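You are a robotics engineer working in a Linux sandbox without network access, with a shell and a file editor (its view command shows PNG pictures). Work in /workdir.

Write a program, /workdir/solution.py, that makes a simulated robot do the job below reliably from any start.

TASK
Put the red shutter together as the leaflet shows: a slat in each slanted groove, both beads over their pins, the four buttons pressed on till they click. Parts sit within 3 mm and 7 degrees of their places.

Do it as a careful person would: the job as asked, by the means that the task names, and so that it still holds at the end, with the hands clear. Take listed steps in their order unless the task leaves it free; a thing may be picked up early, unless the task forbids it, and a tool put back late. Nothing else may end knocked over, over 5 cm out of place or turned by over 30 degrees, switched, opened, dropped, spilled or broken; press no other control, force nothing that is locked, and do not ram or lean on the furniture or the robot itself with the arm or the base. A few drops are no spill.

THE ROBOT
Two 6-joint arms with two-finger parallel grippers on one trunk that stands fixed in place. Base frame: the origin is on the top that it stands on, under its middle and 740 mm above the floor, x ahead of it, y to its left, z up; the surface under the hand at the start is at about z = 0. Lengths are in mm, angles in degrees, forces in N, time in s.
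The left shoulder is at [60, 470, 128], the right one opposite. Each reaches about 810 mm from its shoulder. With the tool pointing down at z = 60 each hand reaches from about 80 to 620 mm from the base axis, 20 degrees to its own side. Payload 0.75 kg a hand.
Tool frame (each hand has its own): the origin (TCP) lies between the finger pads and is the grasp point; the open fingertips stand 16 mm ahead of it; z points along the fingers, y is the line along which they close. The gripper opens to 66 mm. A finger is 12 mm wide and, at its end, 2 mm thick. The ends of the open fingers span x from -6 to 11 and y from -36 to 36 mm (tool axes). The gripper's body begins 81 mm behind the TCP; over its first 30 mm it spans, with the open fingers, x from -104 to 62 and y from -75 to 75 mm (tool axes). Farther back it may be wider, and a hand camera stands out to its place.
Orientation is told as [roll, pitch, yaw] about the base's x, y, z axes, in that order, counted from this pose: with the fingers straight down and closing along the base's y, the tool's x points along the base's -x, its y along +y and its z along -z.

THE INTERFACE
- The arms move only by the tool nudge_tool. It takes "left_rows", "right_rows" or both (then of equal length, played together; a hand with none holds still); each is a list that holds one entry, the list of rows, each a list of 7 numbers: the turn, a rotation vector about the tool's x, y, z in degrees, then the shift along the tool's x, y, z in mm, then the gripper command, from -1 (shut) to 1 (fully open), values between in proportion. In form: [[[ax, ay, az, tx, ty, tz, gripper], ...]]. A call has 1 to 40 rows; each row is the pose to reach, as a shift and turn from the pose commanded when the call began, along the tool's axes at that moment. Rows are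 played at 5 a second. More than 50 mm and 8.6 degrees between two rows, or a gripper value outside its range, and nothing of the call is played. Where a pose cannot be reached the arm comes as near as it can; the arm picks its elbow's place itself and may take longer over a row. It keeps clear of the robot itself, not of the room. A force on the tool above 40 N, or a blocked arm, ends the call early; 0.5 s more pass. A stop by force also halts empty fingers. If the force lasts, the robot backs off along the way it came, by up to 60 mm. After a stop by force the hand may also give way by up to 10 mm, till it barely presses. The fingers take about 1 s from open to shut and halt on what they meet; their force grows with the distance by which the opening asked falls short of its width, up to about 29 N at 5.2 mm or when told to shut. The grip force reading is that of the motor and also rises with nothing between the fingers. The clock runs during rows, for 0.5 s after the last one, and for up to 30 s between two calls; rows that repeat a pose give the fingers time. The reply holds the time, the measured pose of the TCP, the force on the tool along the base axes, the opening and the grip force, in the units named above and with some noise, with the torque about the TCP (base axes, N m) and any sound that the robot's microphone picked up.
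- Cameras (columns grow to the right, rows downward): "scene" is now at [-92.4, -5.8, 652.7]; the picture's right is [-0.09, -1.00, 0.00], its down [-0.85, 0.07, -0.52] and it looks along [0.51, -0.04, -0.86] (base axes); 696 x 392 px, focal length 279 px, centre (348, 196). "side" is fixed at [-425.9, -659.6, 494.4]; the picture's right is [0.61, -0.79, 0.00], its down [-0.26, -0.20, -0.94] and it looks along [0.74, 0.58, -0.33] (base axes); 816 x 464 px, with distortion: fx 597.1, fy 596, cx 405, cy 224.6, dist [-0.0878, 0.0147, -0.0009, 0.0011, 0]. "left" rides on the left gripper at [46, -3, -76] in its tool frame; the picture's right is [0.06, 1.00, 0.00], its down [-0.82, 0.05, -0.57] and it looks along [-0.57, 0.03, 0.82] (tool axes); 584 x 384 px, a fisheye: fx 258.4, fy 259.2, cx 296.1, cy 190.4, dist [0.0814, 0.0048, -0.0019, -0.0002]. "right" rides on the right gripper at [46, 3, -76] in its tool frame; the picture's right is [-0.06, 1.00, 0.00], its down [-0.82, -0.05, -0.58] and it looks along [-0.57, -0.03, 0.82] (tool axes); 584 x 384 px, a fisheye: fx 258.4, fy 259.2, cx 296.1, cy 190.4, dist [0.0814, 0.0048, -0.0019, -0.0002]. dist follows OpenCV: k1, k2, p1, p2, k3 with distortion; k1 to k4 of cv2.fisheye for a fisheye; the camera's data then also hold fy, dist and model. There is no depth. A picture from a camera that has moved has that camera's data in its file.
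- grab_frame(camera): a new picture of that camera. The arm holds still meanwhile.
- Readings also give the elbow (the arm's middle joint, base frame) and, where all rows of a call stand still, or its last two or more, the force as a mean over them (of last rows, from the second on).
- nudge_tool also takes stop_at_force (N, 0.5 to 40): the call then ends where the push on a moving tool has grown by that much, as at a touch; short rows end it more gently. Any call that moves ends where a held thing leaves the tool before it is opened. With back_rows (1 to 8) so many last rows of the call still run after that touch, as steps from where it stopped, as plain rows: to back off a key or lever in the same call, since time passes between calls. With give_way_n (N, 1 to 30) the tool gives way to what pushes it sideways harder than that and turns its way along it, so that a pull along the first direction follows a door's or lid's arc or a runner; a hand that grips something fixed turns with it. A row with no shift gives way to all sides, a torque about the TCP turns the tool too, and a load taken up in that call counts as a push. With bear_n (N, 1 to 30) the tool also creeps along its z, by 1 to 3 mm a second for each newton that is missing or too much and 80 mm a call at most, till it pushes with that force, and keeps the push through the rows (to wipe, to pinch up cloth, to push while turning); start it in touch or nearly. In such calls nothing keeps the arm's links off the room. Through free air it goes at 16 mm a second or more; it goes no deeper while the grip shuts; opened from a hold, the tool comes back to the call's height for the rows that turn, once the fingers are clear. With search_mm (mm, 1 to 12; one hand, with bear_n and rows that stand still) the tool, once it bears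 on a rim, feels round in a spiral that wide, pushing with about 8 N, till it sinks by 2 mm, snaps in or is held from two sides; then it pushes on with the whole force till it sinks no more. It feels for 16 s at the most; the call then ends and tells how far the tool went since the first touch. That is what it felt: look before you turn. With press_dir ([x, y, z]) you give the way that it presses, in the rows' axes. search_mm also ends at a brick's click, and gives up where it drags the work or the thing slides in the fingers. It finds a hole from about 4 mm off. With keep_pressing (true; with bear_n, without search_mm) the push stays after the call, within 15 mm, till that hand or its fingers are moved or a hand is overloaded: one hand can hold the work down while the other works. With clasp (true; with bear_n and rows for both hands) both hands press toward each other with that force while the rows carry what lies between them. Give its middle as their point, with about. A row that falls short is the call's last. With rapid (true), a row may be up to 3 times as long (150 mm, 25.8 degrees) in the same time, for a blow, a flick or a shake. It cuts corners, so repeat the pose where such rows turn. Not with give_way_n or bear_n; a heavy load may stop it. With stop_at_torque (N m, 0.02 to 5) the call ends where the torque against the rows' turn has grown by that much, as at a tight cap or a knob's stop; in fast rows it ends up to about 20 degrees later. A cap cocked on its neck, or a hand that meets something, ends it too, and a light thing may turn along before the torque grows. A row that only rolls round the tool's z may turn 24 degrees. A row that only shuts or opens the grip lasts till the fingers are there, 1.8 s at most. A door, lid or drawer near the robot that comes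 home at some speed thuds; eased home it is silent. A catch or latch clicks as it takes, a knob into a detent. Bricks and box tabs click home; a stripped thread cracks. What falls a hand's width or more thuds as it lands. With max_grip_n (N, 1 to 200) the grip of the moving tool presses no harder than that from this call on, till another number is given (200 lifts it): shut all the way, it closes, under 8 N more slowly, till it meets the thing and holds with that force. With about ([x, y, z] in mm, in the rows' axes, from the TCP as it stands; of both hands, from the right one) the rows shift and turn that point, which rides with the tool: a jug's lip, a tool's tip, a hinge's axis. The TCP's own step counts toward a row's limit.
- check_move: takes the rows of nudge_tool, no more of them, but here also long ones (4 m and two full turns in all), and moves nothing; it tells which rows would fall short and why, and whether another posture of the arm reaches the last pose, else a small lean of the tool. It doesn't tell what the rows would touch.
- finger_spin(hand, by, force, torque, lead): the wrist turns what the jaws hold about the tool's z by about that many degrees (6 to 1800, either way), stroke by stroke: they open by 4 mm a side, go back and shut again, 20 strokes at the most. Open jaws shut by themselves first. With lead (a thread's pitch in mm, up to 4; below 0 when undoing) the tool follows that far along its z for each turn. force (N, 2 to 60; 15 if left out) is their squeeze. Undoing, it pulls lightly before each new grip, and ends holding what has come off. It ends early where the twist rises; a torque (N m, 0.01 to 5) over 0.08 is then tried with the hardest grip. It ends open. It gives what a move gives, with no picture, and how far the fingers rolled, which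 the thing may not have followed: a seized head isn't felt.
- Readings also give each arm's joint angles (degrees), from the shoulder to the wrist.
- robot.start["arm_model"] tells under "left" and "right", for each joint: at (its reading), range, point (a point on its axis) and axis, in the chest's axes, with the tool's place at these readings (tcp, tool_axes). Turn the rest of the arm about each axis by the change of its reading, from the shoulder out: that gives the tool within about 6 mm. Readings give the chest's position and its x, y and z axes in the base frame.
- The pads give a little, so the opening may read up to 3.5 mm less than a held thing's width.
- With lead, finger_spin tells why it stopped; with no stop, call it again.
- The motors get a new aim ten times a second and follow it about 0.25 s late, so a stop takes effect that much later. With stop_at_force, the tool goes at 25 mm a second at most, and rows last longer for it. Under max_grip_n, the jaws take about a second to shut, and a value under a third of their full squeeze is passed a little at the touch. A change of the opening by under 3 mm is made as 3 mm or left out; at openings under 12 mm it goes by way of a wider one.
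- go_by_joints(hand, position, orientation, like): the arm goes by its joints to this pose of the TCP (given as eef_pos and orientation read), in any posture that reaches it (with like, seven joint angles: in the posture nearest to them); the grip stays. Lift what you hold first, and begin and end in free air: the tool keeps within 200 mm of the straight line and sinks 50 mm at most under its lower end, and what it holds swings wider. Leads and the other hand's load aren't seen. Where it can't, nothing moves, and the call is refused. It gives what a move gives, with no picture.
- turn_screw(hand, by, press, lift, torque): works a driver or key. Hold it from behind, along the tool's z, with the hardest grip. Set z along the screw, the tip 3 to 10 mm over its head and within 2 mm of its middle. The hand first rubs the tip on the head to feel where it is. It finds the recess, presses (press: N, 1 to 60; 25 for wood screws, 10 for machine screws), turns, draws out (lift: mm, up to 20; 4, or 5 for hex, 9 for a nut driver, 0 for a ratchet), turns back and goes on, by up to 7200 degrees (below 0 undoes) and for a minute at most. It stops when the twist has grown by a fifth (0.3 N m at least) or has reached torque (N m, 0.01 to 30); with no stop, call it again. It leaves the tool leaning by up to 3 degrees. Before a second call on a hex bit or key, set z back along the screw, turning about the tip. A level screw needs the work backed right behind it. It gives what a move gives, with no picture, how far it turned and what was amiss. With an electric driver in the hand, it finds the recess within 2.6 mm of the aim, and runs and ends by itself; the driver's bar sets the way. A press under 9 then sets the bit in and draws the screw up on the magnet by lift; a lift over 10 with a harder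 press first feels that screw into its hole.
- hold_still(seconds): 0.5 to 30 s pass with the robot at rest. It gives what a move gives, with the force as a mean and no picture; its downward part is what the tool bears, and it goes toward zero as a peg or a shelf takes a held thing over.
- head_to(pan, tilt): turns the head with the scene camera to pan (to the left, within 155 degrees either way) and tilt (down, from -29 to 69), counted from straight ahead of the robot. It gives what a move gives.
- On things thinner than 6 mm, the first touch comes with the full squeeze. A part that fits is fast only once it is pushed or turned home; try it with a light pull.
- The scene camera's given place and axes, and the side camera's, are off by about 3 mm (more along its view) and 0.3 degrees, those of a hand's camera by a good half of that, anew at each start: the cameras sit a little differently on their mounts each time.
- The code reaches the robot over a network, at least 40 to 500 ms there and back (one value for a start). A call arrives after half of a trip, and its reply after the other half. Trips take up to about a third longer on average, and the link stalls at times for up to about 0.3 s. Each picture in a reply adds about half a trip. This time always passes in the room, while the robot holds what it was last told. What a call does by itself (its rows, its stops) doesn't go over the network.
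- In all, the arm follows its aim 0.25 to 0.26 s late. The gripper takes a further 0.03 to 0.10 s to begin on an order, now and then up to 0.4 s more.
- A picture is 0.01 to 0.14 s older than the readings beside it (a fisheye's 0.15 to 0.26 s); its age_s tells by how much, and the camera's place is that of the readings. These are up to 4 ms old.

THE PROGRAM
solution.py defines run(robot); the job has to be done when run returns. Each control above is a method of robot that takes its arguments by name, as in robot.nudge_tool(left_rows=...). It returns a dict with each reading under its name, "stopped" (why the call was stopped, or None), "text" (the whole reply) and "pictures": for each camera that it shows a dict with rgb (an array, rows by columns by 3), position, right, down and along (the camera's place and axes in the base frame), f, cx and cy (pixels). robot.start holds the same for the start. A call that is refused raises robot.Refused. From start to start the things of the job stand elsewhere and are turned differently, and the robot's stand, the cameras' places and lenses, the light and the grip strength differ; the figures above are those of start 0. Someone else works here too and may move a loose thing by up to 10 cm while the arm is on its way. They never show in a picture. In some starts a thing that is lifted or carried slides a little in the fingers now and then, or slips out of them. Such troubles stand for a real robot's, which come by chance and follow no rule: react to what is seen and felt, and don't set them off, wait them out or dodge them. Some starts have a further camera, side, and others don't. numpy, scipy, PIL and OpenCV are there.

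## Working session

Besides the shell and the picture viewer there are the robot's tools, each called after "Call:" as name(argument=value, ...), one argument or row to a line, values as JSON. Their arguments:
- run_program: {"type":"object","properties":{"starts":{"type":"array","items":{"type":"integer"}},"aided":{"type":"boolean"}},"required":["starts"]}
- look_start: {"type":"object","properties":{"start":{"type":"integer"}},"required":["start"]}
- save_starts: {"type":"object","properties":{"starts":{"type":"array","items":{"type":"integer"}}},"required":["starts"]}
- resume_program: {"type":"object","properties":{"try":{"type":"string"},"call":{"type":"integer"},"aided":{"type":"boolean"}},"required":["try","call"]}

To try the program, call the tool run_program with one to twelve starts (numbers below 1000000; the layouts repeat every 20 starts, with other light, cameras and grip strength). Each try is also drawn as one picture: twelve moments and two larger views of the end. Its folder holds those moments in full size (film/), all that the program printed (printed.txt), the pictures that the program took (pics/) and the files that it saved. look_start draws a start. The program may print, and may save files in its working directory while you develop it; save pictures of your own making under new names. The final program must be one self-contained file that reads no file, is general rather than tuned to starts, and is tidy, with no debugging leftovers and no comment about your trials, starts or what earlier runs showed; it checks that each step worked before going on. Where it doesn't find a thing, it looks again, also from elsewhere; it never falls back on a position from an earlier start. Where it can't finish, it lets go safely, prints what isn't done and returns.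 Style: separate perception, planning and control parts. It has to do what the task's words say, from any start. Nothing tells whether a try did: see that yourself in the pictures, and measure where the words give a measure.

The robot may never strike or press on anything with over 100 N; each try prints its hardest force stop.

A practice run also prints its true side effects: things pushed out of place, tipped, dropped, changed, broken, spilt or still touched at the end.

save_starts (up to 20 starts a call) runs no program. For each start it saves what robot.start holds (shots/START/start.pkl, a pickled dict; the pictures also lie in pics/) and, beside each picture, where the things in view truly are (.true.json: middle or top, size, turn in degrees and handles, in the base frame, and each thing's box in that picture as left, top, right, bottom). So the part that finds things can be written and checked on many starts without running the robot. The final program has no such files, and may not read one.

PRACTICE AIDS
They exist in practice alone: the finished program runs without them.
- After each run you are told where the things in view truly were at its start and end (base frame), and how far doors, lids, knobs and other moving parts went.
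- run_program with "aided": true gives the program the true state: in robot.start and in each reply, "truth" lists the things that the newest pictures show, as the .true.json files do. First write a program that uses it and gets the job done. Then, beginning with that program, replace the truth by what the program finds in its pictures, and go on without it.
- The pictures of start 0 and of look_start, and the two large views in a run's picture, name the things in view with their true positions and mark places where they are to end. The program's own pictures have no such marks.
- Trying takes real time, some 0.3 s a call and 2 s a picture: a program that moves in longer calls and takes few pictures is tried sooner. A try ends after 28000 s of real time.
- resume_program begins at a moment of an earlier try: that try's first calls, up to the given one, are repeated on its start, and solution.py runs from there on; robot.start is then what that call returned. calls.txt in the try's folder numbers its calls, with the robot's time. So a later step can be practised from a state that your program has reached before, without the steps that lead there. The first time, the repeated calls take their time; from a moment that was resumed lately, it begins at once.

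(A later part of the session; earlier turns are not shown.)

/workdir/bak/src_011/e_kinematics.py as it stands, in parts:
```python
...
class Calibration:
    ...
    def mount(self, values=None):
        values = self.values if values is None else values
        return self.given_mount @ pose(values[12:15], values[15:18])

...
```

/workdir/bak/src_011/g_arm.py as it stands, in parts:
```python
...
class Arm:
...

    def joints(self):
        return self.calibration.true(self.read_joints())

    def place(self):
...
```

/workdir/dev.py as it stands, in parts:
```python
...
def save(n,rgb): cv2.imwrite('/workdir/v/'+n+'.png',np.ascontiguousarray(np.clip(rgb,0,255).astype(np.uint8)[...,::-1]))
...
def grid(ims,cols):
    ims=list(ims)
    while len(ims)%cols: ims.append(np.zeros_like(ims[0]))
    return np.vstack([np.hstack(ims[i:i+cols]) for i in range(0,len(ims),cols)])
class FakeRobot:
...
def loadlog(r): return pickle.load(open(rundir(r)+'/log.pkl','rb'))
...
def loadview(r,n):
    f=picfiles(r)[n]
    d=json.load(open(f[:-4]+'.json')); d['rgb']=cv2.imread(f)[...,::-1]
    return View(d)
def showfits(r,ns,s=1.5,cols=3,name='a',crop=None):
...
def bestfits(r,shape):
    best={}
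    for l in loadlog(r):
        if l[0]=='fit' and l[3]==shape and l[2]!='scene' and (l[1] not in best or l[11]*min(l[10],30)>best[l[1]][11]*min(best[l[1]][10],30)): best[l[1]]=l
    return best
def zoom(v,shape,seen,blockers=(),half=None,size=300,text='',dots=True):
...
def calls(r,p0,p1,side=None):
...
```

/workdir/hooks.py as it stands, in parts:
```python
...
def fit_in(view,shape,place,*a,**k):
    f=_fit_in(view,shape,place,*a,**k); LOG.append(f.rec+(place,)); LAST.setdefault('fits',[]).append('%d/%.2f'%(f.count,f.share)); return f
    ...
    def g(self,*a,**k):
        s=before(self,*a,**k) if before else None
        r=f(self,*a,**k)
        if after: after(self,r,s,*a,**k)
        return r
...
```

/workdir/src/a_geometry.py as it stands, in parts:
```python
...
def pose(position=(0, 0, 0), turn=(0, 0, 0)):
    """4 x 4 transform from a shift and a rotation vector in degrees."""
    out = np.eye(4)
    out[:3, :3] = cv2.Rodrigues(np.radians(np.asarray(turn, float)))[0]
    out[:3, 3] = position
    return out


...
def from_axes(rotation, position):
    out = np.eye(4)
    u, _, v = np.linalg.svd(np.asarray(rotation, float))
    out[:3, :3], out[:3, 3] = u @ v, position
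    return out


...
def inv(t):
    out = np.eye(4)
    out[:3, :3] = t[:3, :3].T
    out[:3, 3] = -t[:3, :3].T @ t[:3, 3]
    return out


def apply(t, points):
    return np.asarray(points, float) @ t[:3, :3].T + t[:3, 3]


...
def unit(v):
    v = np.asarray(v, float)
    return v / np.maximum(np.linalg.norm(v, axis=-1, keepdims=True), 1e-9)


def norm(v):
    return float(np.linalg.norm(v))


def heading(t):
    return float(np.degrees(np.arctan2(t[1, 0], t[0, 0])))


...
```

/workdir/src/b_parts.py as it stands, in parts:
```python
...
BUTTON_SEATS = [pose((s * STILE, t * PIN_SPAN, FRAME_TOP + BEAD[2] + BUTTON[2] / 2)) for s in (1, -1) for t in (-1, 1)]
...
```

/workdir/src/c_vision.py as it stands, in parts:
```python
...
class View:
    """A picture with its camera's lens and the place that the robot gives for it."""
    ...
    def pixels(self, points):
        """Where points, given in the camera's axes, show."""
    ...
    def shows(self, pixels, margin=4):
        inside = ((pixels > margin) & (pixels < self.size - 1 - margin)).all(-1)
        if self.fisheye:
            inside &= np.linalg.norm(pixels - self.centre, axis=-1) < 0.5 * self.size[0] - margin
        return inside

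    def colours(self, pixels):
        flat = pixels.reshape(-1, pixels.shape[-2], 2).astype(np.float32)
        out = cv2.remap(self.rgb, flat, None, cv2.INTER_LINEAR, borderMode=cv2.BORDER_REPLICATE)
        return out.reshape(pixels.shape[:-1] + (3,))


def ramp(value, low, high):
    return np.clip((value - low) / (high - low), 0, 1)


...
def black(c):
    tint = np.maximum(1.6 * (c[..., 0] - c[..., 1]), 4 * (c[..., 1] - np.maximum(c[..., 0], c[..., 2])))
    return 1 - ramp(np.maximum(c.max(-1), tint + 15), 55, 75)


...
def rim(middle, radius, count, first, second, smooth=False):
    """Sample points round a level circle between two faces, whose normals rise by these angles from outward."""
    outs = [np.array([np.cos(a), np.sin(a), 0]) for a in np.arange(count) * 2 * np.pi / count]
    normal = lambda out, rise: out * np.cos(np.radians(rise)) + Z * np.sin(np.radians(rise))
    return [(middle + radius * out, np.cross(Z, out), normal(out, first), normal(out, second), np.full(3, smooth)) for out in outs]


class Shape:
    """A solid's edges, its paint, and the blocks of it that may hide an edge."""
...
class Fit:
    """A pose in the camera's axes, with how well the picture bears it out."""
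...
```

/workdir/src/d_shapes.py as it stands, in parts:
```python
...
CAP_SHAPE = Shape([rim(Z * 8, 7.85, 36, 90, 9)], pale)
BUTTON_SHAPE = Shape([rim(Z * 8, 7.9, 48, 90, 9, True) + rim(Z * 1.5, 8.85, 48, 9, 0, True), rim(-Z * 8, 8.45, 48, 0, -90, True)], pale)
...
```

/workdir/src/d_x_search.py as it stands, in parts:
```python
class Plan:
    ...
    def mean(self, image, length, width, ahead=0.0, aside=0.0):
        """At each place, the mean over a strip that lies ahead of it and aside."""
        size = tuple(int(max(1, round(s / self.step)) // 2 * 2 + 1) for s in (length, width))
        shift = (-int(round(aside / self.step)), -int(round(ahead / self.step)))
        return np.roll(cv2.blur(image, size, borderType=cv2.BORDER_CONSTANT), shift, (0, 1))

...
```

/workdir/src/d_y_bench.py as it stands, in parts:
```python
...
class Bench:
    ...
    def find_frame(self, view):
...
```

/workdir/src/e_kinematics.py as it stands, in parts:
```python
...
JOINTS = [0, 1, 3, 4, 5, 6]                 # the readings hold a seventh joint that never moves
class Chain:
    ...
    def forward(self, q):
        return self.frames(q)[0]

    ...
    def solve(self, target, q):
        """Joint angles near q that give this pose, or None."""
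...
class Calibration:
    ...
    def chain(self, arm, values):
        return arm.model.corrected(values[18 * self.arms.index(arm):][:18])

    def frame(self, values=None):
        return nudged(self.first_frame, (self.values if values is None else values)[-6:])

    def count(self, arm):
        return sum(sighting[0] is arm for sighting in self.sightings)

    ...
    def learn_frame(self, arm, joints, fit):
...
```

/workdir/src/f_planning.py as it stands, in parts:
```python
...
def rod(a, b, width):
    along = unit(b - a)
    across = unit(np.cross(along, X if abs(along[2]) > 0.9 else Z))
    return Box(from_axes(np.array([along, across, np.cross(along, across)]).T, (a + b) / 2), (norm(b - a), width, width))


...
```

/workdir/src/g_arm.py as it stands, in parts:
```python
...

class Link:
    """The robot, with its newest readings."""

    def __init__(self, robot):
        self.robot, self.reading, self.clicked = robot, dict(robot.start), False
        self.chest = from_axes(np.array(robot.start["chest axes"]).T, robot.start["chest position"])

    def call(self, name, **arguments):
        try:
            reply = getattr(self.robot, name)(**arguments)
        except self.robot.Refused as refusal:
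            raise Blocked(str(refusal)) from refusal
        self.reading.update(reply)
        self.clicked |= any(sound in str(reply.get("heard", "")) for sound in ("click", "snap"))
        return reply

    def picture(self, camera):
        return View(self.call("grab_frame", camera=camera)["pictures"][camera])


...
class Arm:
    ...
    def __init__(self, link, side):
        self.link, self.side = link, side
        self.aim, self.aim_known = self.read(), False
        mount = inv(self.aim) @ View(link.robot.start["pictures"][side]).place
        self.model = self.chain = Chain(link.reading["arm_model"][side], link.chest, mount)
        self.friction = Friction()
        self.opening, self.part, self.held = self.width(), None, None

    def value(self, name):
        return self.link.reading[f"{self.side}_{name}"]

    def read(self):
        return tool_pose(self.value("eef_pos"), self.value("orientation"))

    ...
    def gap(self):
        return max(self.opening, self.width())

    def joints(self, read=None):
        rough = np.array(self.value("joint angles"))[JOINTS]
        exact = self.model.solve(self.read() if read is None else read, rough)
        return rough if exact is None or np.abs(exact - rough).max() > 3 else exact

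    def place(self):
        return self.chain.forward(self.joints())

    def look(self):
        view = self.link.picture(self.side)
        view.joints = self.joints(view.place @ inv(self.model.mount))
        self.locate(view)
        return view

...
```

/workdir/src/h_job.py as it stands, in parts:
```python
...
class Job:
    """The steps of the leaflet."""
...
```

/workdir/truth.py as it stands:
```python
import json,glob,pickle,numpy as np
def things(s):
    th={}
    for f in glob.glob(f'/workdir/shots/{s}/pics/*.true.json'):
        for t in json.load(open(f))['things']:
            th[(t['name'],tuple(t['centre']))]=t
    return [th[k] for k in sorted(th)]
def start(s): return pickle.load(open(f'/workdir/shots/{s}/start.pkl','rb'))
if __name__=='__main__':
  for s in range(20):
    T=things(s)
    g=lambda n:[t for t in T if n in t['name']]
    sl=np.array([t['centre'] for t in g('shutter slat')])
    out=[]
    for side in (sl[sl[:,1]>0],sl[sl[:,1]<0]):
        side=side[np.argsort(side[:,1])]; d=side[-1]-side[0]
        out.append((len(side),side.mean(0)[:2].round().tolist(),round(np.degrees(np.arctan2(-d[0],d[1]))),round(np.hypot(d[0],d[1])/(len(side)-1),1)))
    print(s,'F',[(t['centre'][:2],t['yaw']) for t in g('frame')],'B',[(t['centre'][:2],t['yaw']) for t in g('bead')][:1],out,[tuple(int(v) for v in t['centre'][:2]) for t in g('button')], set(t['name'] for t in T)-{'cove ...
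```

```bash
cd /workdir; python3 - <<'EOF'
p='/workdir/src/g_arm.py'; s=open(p).read()
s=s.replace('''        mount = inv(self.aim) @ View(link.robot.start["pictures"][side]).place
''','''        mount = inv(self.aim) @ View(link.robot.start["pictures"][side]).place
        mount[:3, 3] = CAMERA_SEATS[side]
''')
s=s.replace('''    def joints(self, read=None):
        rough = np.array(self.value("joint angles"))[JOINTS]
        exact = self.model.solve(self.read() if read is None else read, rough)''','''    def joints(self):
        rough = np.array(self.value("joint angles"))[JOINTS]
        exact = self.model.solve(self.read(), rough)''')
s=s.replace("view.joints = self.joints(view.place @ inv(self.model.mount))","view.joints = self.joints()")
s=s.replace('''class Link:''','''CAMERA_SEATS = {"left": (46.4, -2.8, -76.0), "right": (46.4, 2.8, -76.0)}        # in the tools' axes


class Link:''')
open(p,'w').write(s)
EOF
cat > t19.py <<'EOF'
from dev import *
import truth
for r,k in (('015_start4',4),('015_start8',8),('015_start9',9),('013_start0',0),('013_start2',2)):
    L=loadlog(r); pic={l[1]:l[2] for l in L if l[0]=='pic'}; C={l[1]:l for l in L if l[0]=='call'}
    J=Job(FakeRobot(k)); J.bench.find_frame(View(J.link.reading['pictures']['scene'])); cal=J.bench.calibration
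    F={}
    for l in L:
        if l[0]=='fit' and l[3]=='FRAME_SHAPE' and l[2]!='scene' and l[11]>.7 and l[10]>60 and (l[1] not in F or l[10]>F[l[1]][10]): F[l[1]]=l
    E={'left':[],'right':[]}
    for n,l in list(F.items())[:80]:
        arm=J.arms[l[2]=='right']; J.link.reading.update(C[pic[n]-1][4])
        q=arm.joints(); pre=arm.chain.forward(q)@arm.chain.mount@l[9]
        if cal.count(arm)>=5: E[l[2]].append(np.r_[apply(cal.frame(),apply(inv(l[9]),[0,0,90]))-apply(arm.chain.forward(q)@arm.chain.mount,[0,0,90]),gap(cal.frame(),pre)[3:]])
        cal.learn_frame(arm,q,Fit(l[9],l[10],l[11],l[14]))
    for i,s in enumerate(E): print(r,s,len(E[s]),'rms',np.sqrt(np.mean(np.square(E[s]),0)),'mount',cal.values[18*i+6:18*i+12],'stand',cal.values[18*i+12:18*i+18],'off',cal.values[18*i:18*i+6])
    print('   frame',cal.frame()[:3,3],heading(cal.frame()))
EOF
python3 t19.py
```

```text
015_start4 left 0 rms nan mount [ 0.22 -0.19 -1.24  0.12 -0.07 -0.05] stand [-0.05  2.27 -0.51 -0.21  0.26  0.  ] off [-1.39 -0.62  0.08  5.1  -0.12 -1.47]
015_start4 right 70 rms [0.31 0.38 0.16 0.05 0.08 0.04] mount [-0.57 -0.05  1.09 -0.16  0.06  0.03] stand [ 0.12 -2.28 -0.43 -0.07 -0.   -0.  ] off [-0.45 -0.01 -0.11  0.44  1.51 -1.44]
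   frame [388.7  -82.56   0.1 ] -0.38159303233095465
015_start8 left 12 rms [0.73 0.44 0.84 0.13 0.28 0.19] mount [ 0.66  1.55 -0.8  -0.27  0.05  0.02] stand [ 0.25  0.41 -0.72  0.09 -0.12 -0.  ] off [ 0.06  0.17 -0.16 -0.32  1.21  0.29]
015_start8 right 15 rms [0.46 0.62 0.33 0.04 0.17 0.05] mount [ 0.1  -1.71  0.29 -0.26 -0.07 -0.03] stand [ 0.01 -0.56 -1.07  0.    0.01 -0.  ] off [-0.58  0.22 -0.48  1.67  1.27  3.13]
   frame [388.32  21.44   0.2 ] 0.07559706798903933
015_start9 left 7 rms [0.38 0.32 0.2  0.09 0.06 0.07] mount [ 0.17  0.46 -1.99 -0.03 -0.06 -0.06] stand [-0.02  0.53 -0.34 -0.05 -0.01 -0.  ] off [ 0.61  0.04 -0.16 -1.52  0.69  2.02]
015_start9 right 40 rms [2.94 0.35 0.6  0.16 0.24 0.11] mount [ 2.64  0.32  3.25 -0.06 -0.06 -0.05] stand [ 0.11 -0.46 -1.16 -0.12  0.3  -0.  ] off [-0.25 -0.28 -0.46  0.45  1.88  1.02]
   frame [337.98 -29.2    0.17] -0.07863556032749024
013_start0 left 34 rms [0.33 0.35 0.36 0.09 0.12 0.08] mount [-0.77  1.   -1.28 -0.17 -0.05 -0.02] stand [ 0.39  1.84  0.38 -0.25 -0.21  0.  ] off [-0.78  0.03  0.34  1.03  1.74 -0.7 ]
013_start0 right 34 rms [0.42 0.26 0.29 0.08 0.14 0.06] mount [ 1.09  0.21 -2.74  0.12 -0.06 -0.08] stand [-0.21 -2.23 -1.04  0.4  -0.3  -0.  ] off [-0.63  0.34 -0.12  3.3   0.1  -1.5 ]
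   frame [386.56  23.18   0.07] 0.43604805307299793
013_start2 left 27 rms [ 2.38 28.45  2.2   0.18  0.22  0.2 ] mount [-0.36  0.28 -1.51 -0.28  0.11  0.06] stand [ 0.76 -2.13 -0.6   0.13 -0.31 -0.  ] off [ 1.31  0.32 -0.11 -4.82 -1.26  0.59]
013_start2 right 29 rms [0.28 0.35 0.56 0.1  0.13 0.08] mount [ 0.35  0.8  -0.83  0.01  0.02 -0.02] stand [-0.7   0.12 -0.3   0.18  0.15 -0.  ] off [-0.45  0.05 -0.41  1.76 -1.96 -3.81]
   frame [347.     5.14   0.1 ] 0.1532476865670113
numpy/_core/fromnumeric.py:3860: RuntimeWarning: Mean of empty slice.
  return _methods._mean(a, axis=axis, dtype=dtype,
numpy/_core/_methods.py:144: RuntimeWarning: invalid value encountered in scalar divide
  ret = ret.dtype.type(ret / rcount)
```

```bash
cd /workdir; sed -n 86,150p runs/015_start9/printed.txt | cut -c1-150; python3 -c "
from dev import *
showfits('015_start9',[81,84,86,87,89,91,92,93,166],0.85,3,'a')
"
```

```text
c272 p79 TAKE button [ 70. -92.   8.] -> [  86. -130.   68.] right 0 t=559
   p81 NOFRAME 48/0.80
   p81 held d [-2.6 -0.2  2.5 -0.2 -1.8 -0.2] 32/0.82 
   above [ 0.1 -0.5 15.5 -0.  -0.1  0.1] right
   p82 stage [ 0.7  0.5  5.4  0.1 -0.3  0.2] F [1.9, 0.6, 3.8] d [-0.1 -0.   0.1  0.  -0.1  0. ] 32/0.84 
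   p83 stage [ 0.2  1.   0.6  0.2 -0.3  0.2] F [1.8, 2.7, 2.4] d [-0.1  0.   0.2  0.  -0.1  0. ] 31/0.84 
   p84 seated [-0.6  0.  -1.1  0.  -0.   0. ] 63/0.71 27/1.00 29/0.81
   push 6.999999999999999 [428.9, -157.3, 92.2] [3.3, 3.6, 12.5]
  [293] nudge_tool  heard: snap
   push 11.999999999999998 [428.4, -157.3, 91.3] [5.7, 4.6, 19.6]
c294 p84 TAKE button [ 80. 122.   8.] -> [ 86. 130.  68.] left 0 t=600
   p86 NOFRAME 57/0.69
   p86 held d [-1.   0.1  2.6 -0.  -0.8  0. ] 33/0.85 
   above [-0.5 -0.1 14.5  0.   0.1 -0.2] left
   p87 stage [ 0.2 -0.3  5.4 -0.  -0.3  0.1] F [0.8, -1.8, 3.9] d [-0.3 -0.   0.5 -0.  -0.2 -0. ] 33/0.85 
   p88 stage [ 0.  -1.  -0.5 -0.2 -0.1 -0.4] F [2.9, -3.1, 3.3] d [-0.2  0.1  0.3 -0.  -0.1 -0. ] 31/0.85 
   p89 NOFRAME 45/0.74
   p89 seated [-0.7 -0.2 -1.1  0.  -0.1 -0. ] 26/0.96 29/0.81
   push 7.0 [427.5, 98.1, 92.7] [5.2, -5.4, 15.1]
   push 12.0 [427.1, 98.5, 92.6] [-2.2, 2.5, 16.0]
  [317] nudge_tool  heard: snap
   push 17.0 [427.1, 98.7, 91.9] [-2.9, 2.1, 19.0]
c318 p89 TAKE button [ 244. -359.    8.] -> [ -86. -130.   68.] right 0 t=644
   p91 held d [-1.5 -0.3  2.2  0.  -0.8 -0. ] 32/0.82 
   above [ 0.4  0.5 15.9  0.1  0.  -0.3] right
   p92 stage [ 0.8  0.3  7.   0.1 -0.3 -0.1] F [-0.8, -1.2, 11.2] d [-0.4 -0.1  0.6  0.  -0.2  0. ] 36/0.92 
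   p93 stage [ 0.9  0.3  7.6 -0.1 -0.2  0.2] F [-0.9, 0.6, 13.8] d [ 0.5  0.1 -1.   0.   0.3  0. ] 34/0.89 
   MISS
   p94 held d [ 0.   0.1 -0.2 -0.   0.   0. ] 32/0.92 
   above [ 0.1 -0.3 15.4 -0.1 -0.3 -0. ] right
   p95 stage [-0.2  0.2  8.8  0.  -0.1 -0. ] F [-2.5, -3.3, 12.0] d [ 0.1 -0.1 -0.2  0.   0.1 -0. ] 32/0.89 
   MISS
   p96 held d [-0.1  0.1  0.2  0.  -0.1  0. ] 33/0.92 
   above [ 0.  -0.2 15.4 -0.1  0.1  0. ] right
   p97 stage [-0.3 -0.2  9.1  0.   0.2  0.2] F [-0.2, 0.2, 14.2] d [ 0.4 -0.  -0.7  0.   0.2  0. ] 31/0.91 
   MISS
   p98 held d [-0.1  0.   0.1  0.  -0.   0. ] 32/0.89 
   above [ 0.1 -0.5 15.1 -0.2  0.   0. ] right
   p99 stage [-0.  -0.   7.9  0.   0.   0. ] F [0.8, 0.9, 12.2] d [ 0.1 -0.  -0.3  0.   0.1  0. ] 32/0.89 
   p100 stage [ 0.1  0.3  9.7 -0.1 -0.9  0.1] F [-0.9, -1.0, 12.9] d [ 1.5  0.2 -2.9  0.1 -0.3 -0. ] 26/0.74 
   MISS
   p101 held d [-0.2  0.   0.6  0.  -0.2  0. ] 27/0.78 
   above [-0.4 -0.1 14.6 -0.1  0.1  0.1] right
   p102 stage [ 1.6  0.5  8.8  0.1 -0.5 -0. ] F [0.8, 2.1, 12.6] d [-0.1  0.   0.  -0.  -0.   0. ] 26/0.79 
   MISS
Setback: a button does not go in.
   p103 held d [0. 0. 0. 0. 0. 0.] 20/0.68 NOFIT
   above [-0.2 -0.2 14.6 -0.1  0.   0.1] right
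   p104 stage [ 2.   1.2  8.6  0.1 -0.8  0.1] F [-0.3, 1.8, 8.3] d [-0.2  0.1  0.2  0.  -0.1  0. ] 24/0.76 
   MISS
   p105 held d [-0.3 -0.1  0.6  0.  -0.2 -0. ] 23/0.73 
   above [-0.7 -0.4 15.1 -0.   0.2 -0.1] right
   p106 stage [ 1.1 -0.1  8.5  0.1 -0.2 -0. ] F [0.7, 0.6, 12.2] d [0. 0. 0. 0. 0. 0.] 17/0.63 NOFIT
   p107 stage [ 2.6 -0.1  7.1 -0.  -0.7 -0. ] F [0.1, 0.6, 13.5] d [0. 0. 0. 0. 0. 0.] 18/0.56 NOFIT
   MISS
   p108 held d [0. 0. 0. 0. 0. 0.] 22/0.63 NOFIT
   above [ 0.1 -0.3 14.8 -0.2  0.   0. ] right
   p109 stage [ 0.7  0.   7.3 -0.1 -0.2 -0.1] F [1.3, 1.0, 10.1] d [0. 0. 0. 0. 0. 0.] 22/0.69 NOFIT
   p110 stage [ 2.4  0.1  6.   0.  -0.7 -0.1] F [0.3, 2.0, 14.8] d [0. 0. 0. 0. 0. 0.] 22/0.61 NOFIT
   MISS
   p111 held d [0. 0. 0. 0. 0. 0.] 23/0.70 NOFIT
   above [-0.1 -0.4 15.   0.   0.  -0.2] right
   p112 stage [ 0.5 -0.3  6.3 -0.1  0.  -0. ] F [0.1, 1.4, 9.2] d [0. 0. 0. 0. 0. 0.] 23/0.59 NOFIT
   p113 stage [ 1.7  0.1  5.2  0.1 -0.5 -0. ] F [-0.4, 0.4, 12.2] d [0. 0. 0. 0. 0. 0.] 25/0.69 NOFIT
   MISS
```

View /workdir/v/a.png

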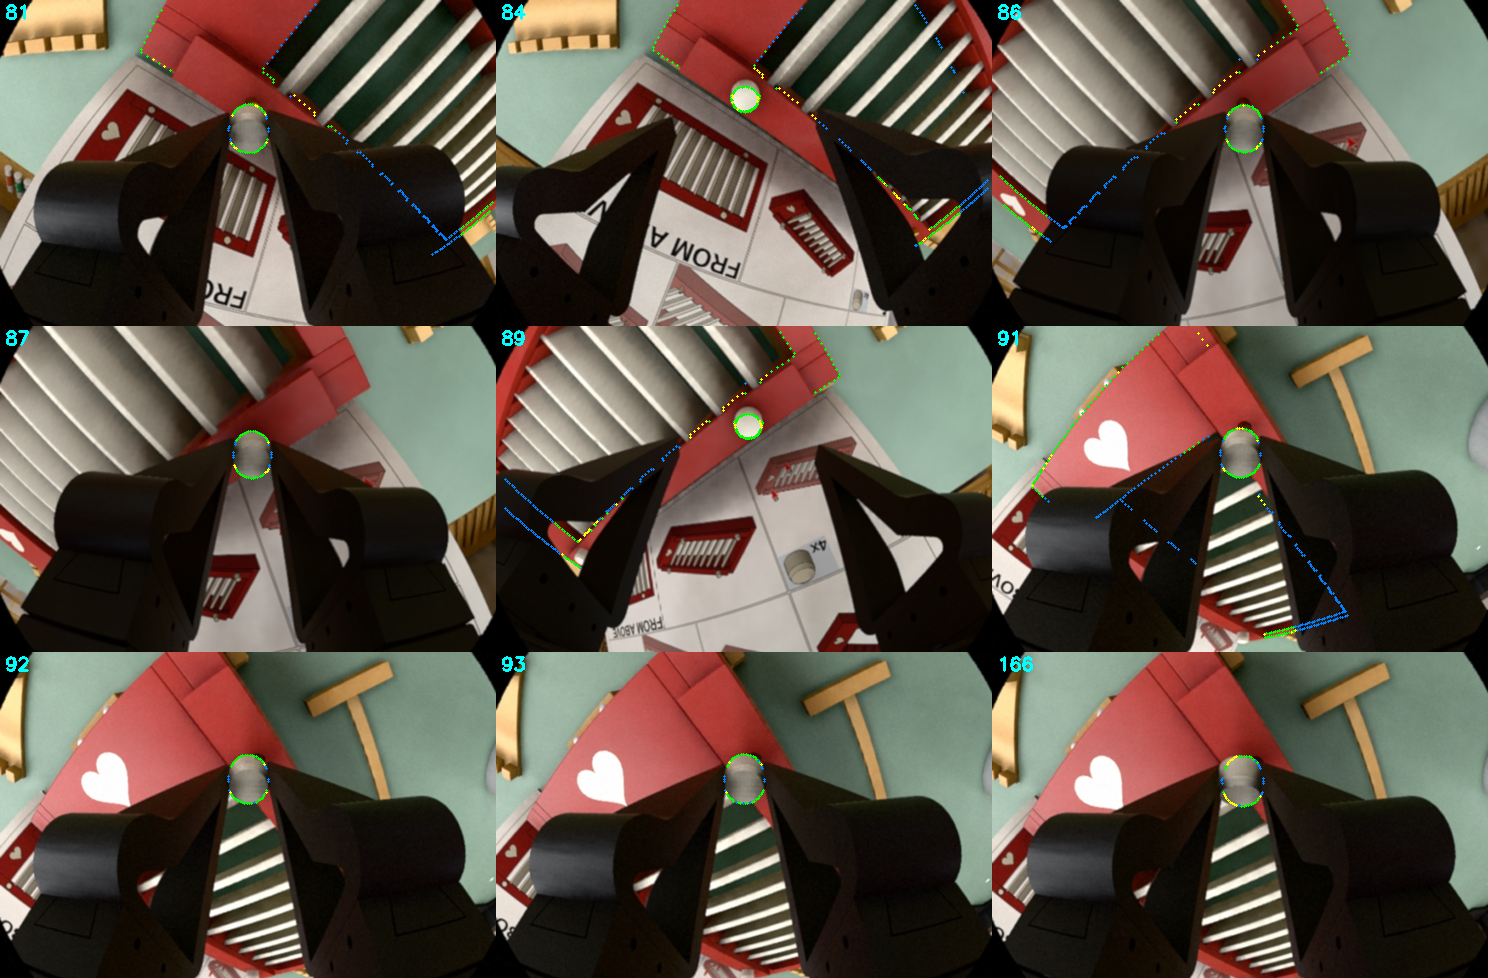

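```bash
cd /workdir; cat > t20.py <<'EOF'
from dev import *
def gold(c):
    return ramp(c[..., 1] / (c[..., 0] + 5), 0.42, 0.55) * ramp((c[..., 1] - c[..., 2]) / (c[..., 1] + 20), 0.15, 0.3)
KNOB=Shape([rim(np.zeros(3),3.0,24,90,0)],gold)
ims=[];E=[]
for r in ('015_start4','015_start8','015_start9','014_start0','014_start2','014_start7'):
    F=bestfits(r,'FRAME_SHAPE'); cnt=0
    for n,l in F.items():
        if l[10]<150 or l[11]<.8 or n>100: continue
        v=loadview(r,n); seen=l[9]
        for s in BUTTON_SEATS:
            p=apply(seen,np.r_[s[:2,3],68.]); eye=inv(seen)[:3,3]; way=unit(eye-np.r_[s[:2,3],68.])
            if norm(p)>150 or not v.shows(v.pixels(p),15) or way[2]<.75: continue
            px=v.pixels(p)
            if black(v.colours(px[None,None]))[0,0]>.5: continue
            k=rod(np.zeros(3),p,1).place[:3,:3]; place=from_axes(np.array([k[:,2],k[:,1],-k[:,0]]).T,p)
            v.place=np.eye(4)
            f=fit_in(v,KNOB,place@pose((1,-.7,0)),[1.5,1.5,.1,.1,.1,.1],(7,5,3,2),tries=12)
            d=inv(seen)[:3,:3]@(f.place[:3,3]-p); d=d-way*d[2]/way[2]
            E.append(np.r_[d[:2],way[:2],f.share,f.count])
            if cnt<4: ims.append(zoom(v,KNOB,f.seen,half=16,size=200,text='%.2f %.1f %.1f'%(f.share,*d[:2]))); cnt+=1
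save('a',grid(ims,8)); E=np.array(E); print(len(E),np.sort(E[:,4]).round(2)); g=E[E[:,4]>.6]; print(g[:,:2].mean(0),g[:,:2].std(0),np.polyfit(g[:,2:4].ravel(),g[:,:2].ravel(),1))
EOF
python3 t20.py
cat > t21.py <<'EOF'
from dev import *
for rad in ((7.8,8.7,8.3),(7.6,8.5,8.1)):
  S=Shape([rim(Z * 8, rad[0], 48, 90, 9, True) + rim(Z * 1.5, rad[1], 48, 9, 0, True), rim(-Z * 8, rad[2], 48, 0, -90, True)], pale)
  for r,ns in (('015_start8',(91,97,102,118)),('015_start9',(81,86,91))):
    L=loadlog(r)
    for n in ns:
        ls=[l for l in L if l[0]=='fit' and l[1]==n and l[3]=='BUTTON_SHAPE']
        if not ls: continue
        l=ls[0]; v=loadview(r,n); v.place=l[12]; tool=l[12]@l[7]
        f=fit_in(v,S,l[15],[5,1,5,.1,.5,.1],(8,5,3,2,2,2),pivot=tool,tries=10)
        print(r,n,f.count,round(f.share,2),gap(inv(tool)@l[15],inv(tool)@f.place))
EOF
python3 t21.py
```

```text
53 [0.54 0.54 0.54 0.54 0.54 0.54 0.54 0.58 0.58 0.58 0.58 0.58 0.58 0.58 0.62 0.62 0.62 0.62 0.62 0.62 0.62 0.62 0.62 0.67 0.67 0.67 0.67 0.71 0.71 0.71 0.79 0.79 0.79 0.79 0.79 0.83 0.83 0.88 0.88 0.88 0.92 0.92 0.96
 0.96 1.   1.   1.   1.   1.   1.   1.   1.   1.  ]
[ 0.05 -0.13] [0.38 0.51] [ 0.13 -0.04]
015_start8 91 35 0.86 [-1.68 -0.48  0.89  0.   -0.01 -0.  ]
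015_start8 97 31 0.78 [ 0.51  0.03  0.76 -0.11 -0.65 -0.13]
015_start8 102 32 0.68 [-4.08  0.09  6.7  -0.    0.01  0.  ]
015_start8 118 33 0.81 [-1.63 -0.01  1.69  0.   -0.02 -0.  ]
015_start9 81 29 0.74 [-2.58 -0.3   2.37  0.   -0.03 -0.  ]
015_start9 86 33 0.85 [-0.69  0.08  2.02 -0.11 -0.66 -0.13]
015_start9 91 33 0.82 [-1.22 -0.22  1.63 -0.11 -0.65 -0.13]
015_start8 91 35 0.82 [-0.98 -0.43 -0.45  0.   -0.01 -0.  ]
015_start8 97 30 0.75 [ 1.2  -0.04 -0.66 -0.11 -0.63 -0.13]
015_start8 102 35 0.74 [-3.72  0.12  5.92 -0.    0.01  0.  ]
015_start8 118 34 0.83 [-0.88 -0.07  0.13  0.   -0.01 -0.  ]
015_start9 81 30 0.75 [-1.86 -0.25  0.92  0.   -0.02 -0.  ]
015_start9 86 32 0.78 [ 0.09  0.01  0.5  -0.11 -0.65 -0.13]
015_start9 91 33 0.8 [-0.72 -0.16  0.62  0.   -0.01 -0.  ]
```

View /workdir/v/a.png

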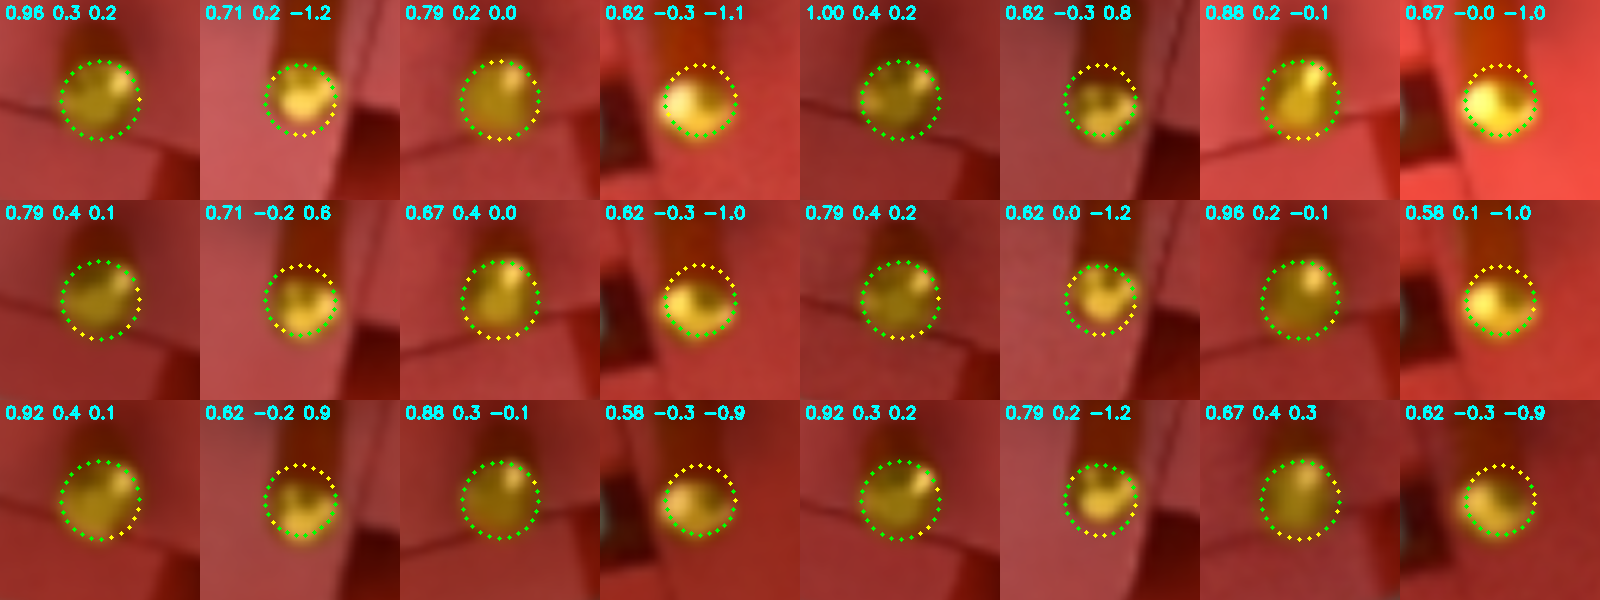

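```bash
cd /workdir; cat > t22.py <<'EOF'
from dev import *
r=sys.argv[1]; L=loadlog(r); ims=[]
for n in map(int,sys.argv[2:]):
    ls=[l for l in L if l[0]=='fit' and l[1]==n and l[3]=='BUTTON_SHAPE']; l=ls[-1]; v=loadview(r,n)
    ims.append(zoom(v,BUTTON_SHAPE,inv(l[12])@l[15],text='%d guess'%n)); ims.append(zoom(v,BUTTON_SHAPE,l[9],text='%d %.2f'%(l[10],l[11])))
save('a',grid(ims,4))
EOF
python3 t22.py 015_start8 101 102 103 105 115 97; sed -n 104,125p runs/015_start8/printed.txt | cut -c1-150; python3 -c "
from dev import *
calls('015_start8',100,102)"
```

```text
   push 6.999999999999999 [477.9, -104.9, 92.6] [-4.5, -4.8, 11.5]
   push 11.999999999999998 [477.7, -104.8, 92.4] [9.1, 8.4, 20.4]
  [330] nudge_tool  heard: snap
   push 17.0 [477.7, -105.0, 91.5] [6.9, 7.1, 25.0]
Setback: row 1 steps farther than a row can; nothing moved.
   p95 seated [-0.1 -0.4 -1.7 -0.  -0.1  0. ] 68/0.71 25/0.93 29/0.81
c334 p95 TAKE button [263. 252.   8.] -> [ 86. 130.  68.] left 0 t=767
   p97 NOFRAME 50/0.69
   p97 held d [ 0.1  0.1  1.6  0.  -0.3  0. ] 32/0.80 
   above [-0.2 -0.3 13.3 -0.1 -0.   0.1] left
   p98 stage [-0.2 -0.1  3.3 -0.2 -0.3  0.1] F [1.1, -2.1, 3.2] d [-0.3 -0.1  0.5  0.  -0.2 -0. ] 27/0.88 
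   p99 stage [ 0.1 -0.1  1.5  0.  -0.1  0.1] F [-11.3, 8.8, -2.0] d [-0.1 -0.   0.2  0.  -0.1 -0. ] 28/0.95 
   p100 NOFRAME 44/0.72
   p100 seated [-0.4  0.2 -1.4 -0.  -0.   0. ] 24/0.89 29/0.81
   push 7.0 [478.1, 147.3, 93.2] [-4.4, 2.9, 11.4]
   push 12.000000000000002 [478.2, 147.4, 93.1] [6.5, -4.5, 20.0]
  [359] nudge_tool  heard: snap
   push 17.0 [478.6, 147.1, 92.1] [6.1, -3.6, 26.9]
c360 p100 TAKE button [253. 179.   8.] -> [ -86. -130.   68.] left 28 t=819
   p102 NOFRAME 47/0.54
   p102 held d [0. 0. 0. 0. 0. 0.] 31/0.66 NOFIT
   above [ 0.1  0.9 16.  -0.2  0.1  0. ] left
353 pic [100] {'camera': 'left'}
354 nudge_tool left 2 809.4 [478.7, 147.0, 135.8] [-0.3, -1.2, -40.2] F [3.4, -3.1, -2.4] w 0.0 24.7 
355 nudge_tool left 8 811.7 [478.0, 147.6, 98.1] [-0.2, -1.1, -40.2] F [1.4, -1.0, 4.5] w 0.0 25.2 
356 nudge_tool left 6 813.6 [478.1, 147.3, 93.5] [-0.5, -1.0, -40.1] F [-4.7, 4.6, 3.8] w 0.0 25.3 
357 nudge_tool left 2 814.7 [478.1, 147.3, 93.2] [-0.5, -1.0, -40.1] F [-4.4, 2.9, 11.4] w 0.0 25.4 
358 nudge_tool left 2 815.9 [478.2, 147.4, 93.1] [-0.5, -1.0, -40.1] F [6.5, -4.5, 20.0] w 0.0 25.2 
359 nudge_tool left 2 816.9 [478.6, 147.1, 92.1] [-0.5, -1.1, -40.0] F [6.1, -3.6, 26.9] w 0.0 24.9 
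360 nudge_tool left 8 819.3 [479.0, 147.3, 132.0] [-0.5, -1.4, -40.1] F [0.5, -0.7, -5.2] w 0.0 24.9 
361 nudge_tool left 13 826.5 [248.5, 174.5, 71.8] [-1.3, -27.8, 0.0] F [-0.7, -0.4, 3.4] w 34.0 0.0 
362 pic [101] {'camera': 'left'}
363 nudge_tool left 9 829.4 [247.4, 175.5, 21.3] [-1.1, -27.7, 0.1] F [-0.6, -1.3, 2.7] w 34.0 0.0 
364 nudge_tool left 2 830.9 [246.6, 175.0, 20.5] [-1.3, -27.5, 0.0] F [1.0, 1.7, 3.2] w 16.3 33.2 
365 nudge_tool left 9 833.4 [246.9, 175.0, 65.7] [-1.5, -27.3, 0.1] F [0.2, 0.2, -5.8] w 16.3 32.7 
366 nudge_tool left 15 838.8 [302.7, -109.8, 107.0] [-0.6, -29.2, -59.7] F [-5.5, 11.9, -1.1] w 16.3 33.3 
367 pic [102] {'camera': 'left'}
```

View /workdir/v/a.png

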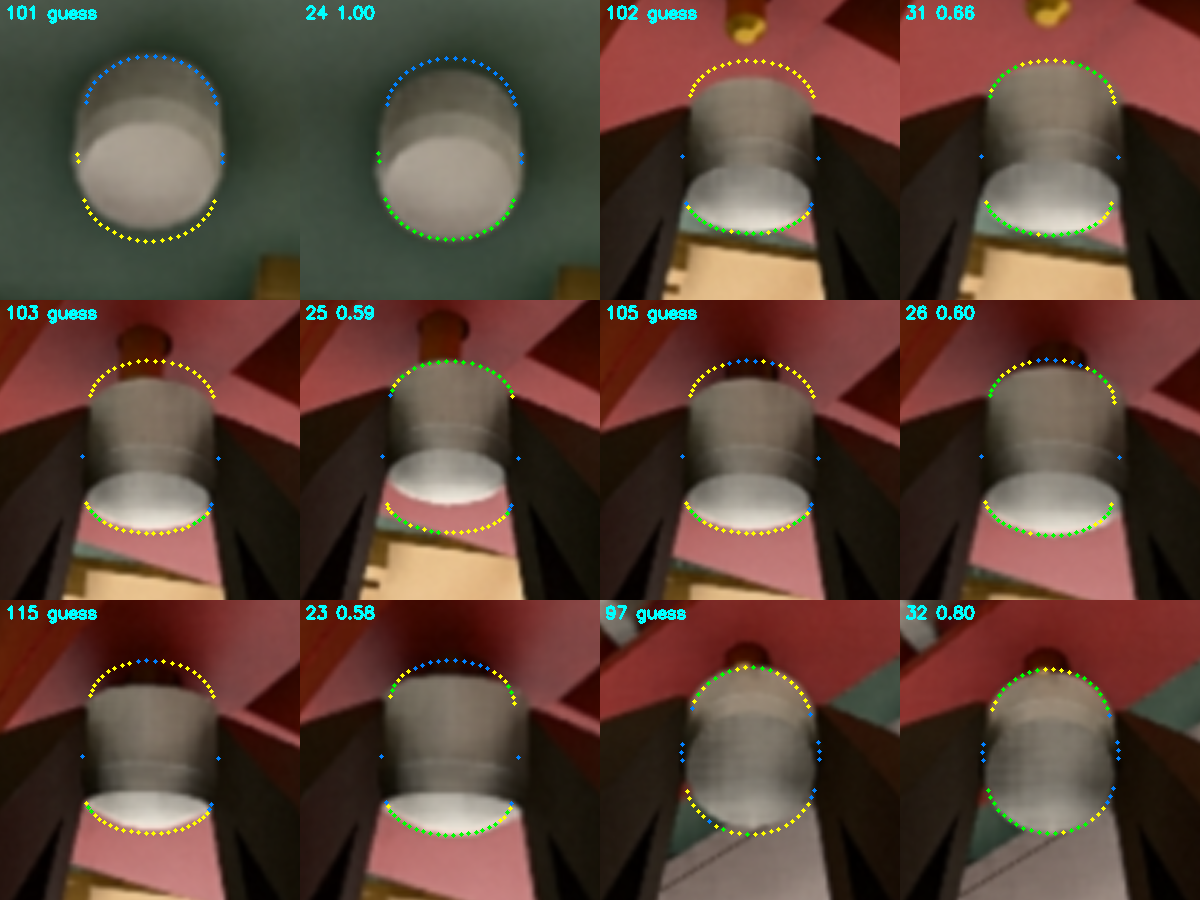

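```bash
cd /workdir; cat > t23.py <<'EOF'
from dev import *
r='015_start8'; L=loadlog(r); ims=[]
for n in (102,103,115,116):
    ls=[l for l in L if l[0]=='fit' and l[1]==n and l[3]=='BUTTON_SHAPE']; l=ls[-1]; v=loadview(r,n); v.place=np.eye(4)
    g=inv(l[12])@l[15]
    f=fit_in(v,CAP_SHAPE,g@pose((0,0,8),(0,{103:5,115:20}.get(n,0)*0,0))@pose((0,0,-8)),[3,3,3,10,10,.1],(8,5,3,2,2,2),tries=60)
    print(n,f.count,f.share,gap(g,f.seen),f.seen[:3,3],np.degrees(np.arccos(-unit(f.seen[:3,3])@f.seen[:3,2])))
    half=36 if n!=116 else 24; size=720; c=v.pixels(f.seen[:3,3]); s=size/(2*half)
    M=np.array([[s,0,size/2-s*c[0]],[0,s,size/2-s*c[1]]]); im=cv2.warpAffine(v.rgb,M,(size,size),flags=cv2.INTER_CUBIC); im=(255*(im.clip(0,255)/255)**.7).astype(np.uint8)
    for z,rad,col in ((8,7.85,(0,255,0)),(4,8.7,(0,255,255)),(-6,8.3,(255,255,0)),(-8,8.3,(0,0,255))):
        for a in np.arange(36)*np.pi/18:
            q=v.pixels(apply(f.seen,[rad*np.cos(a),rad*np.sin(a),z])); cv2.circle(im,tuple(np.round(M@np.r_[q,1]).astype(int)),2,col,-1)
    ims.append(im)
save('a',grid(ims,2))
EOF
python3 t23.py
```

```text
102 20 0.8333333333333334 [ 0.01 -0.19  0.03  0.91 -0.07 -0.18] [ -0.27 -17.8   97.05] 53.8640701925941
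103 22 0.9565217391304347 [-0.01 -0.15 -0.32  5.39  0.13 -0.01] [ -0.29 -17.76  96.7 ] 58.33432802016162
115 24 0.7272727272727272 [-0.19 -0.55  8.72 13.61  0.65  0.77] [ -0.47 -18.16 105.75] 67.2438760579936
116 32 0.8888888888888888 [-1.54  0.24 -1.35 -2.32 -0.47 -0.74] [ -0.79 -63.77 120.97] 32.9051911658924
```

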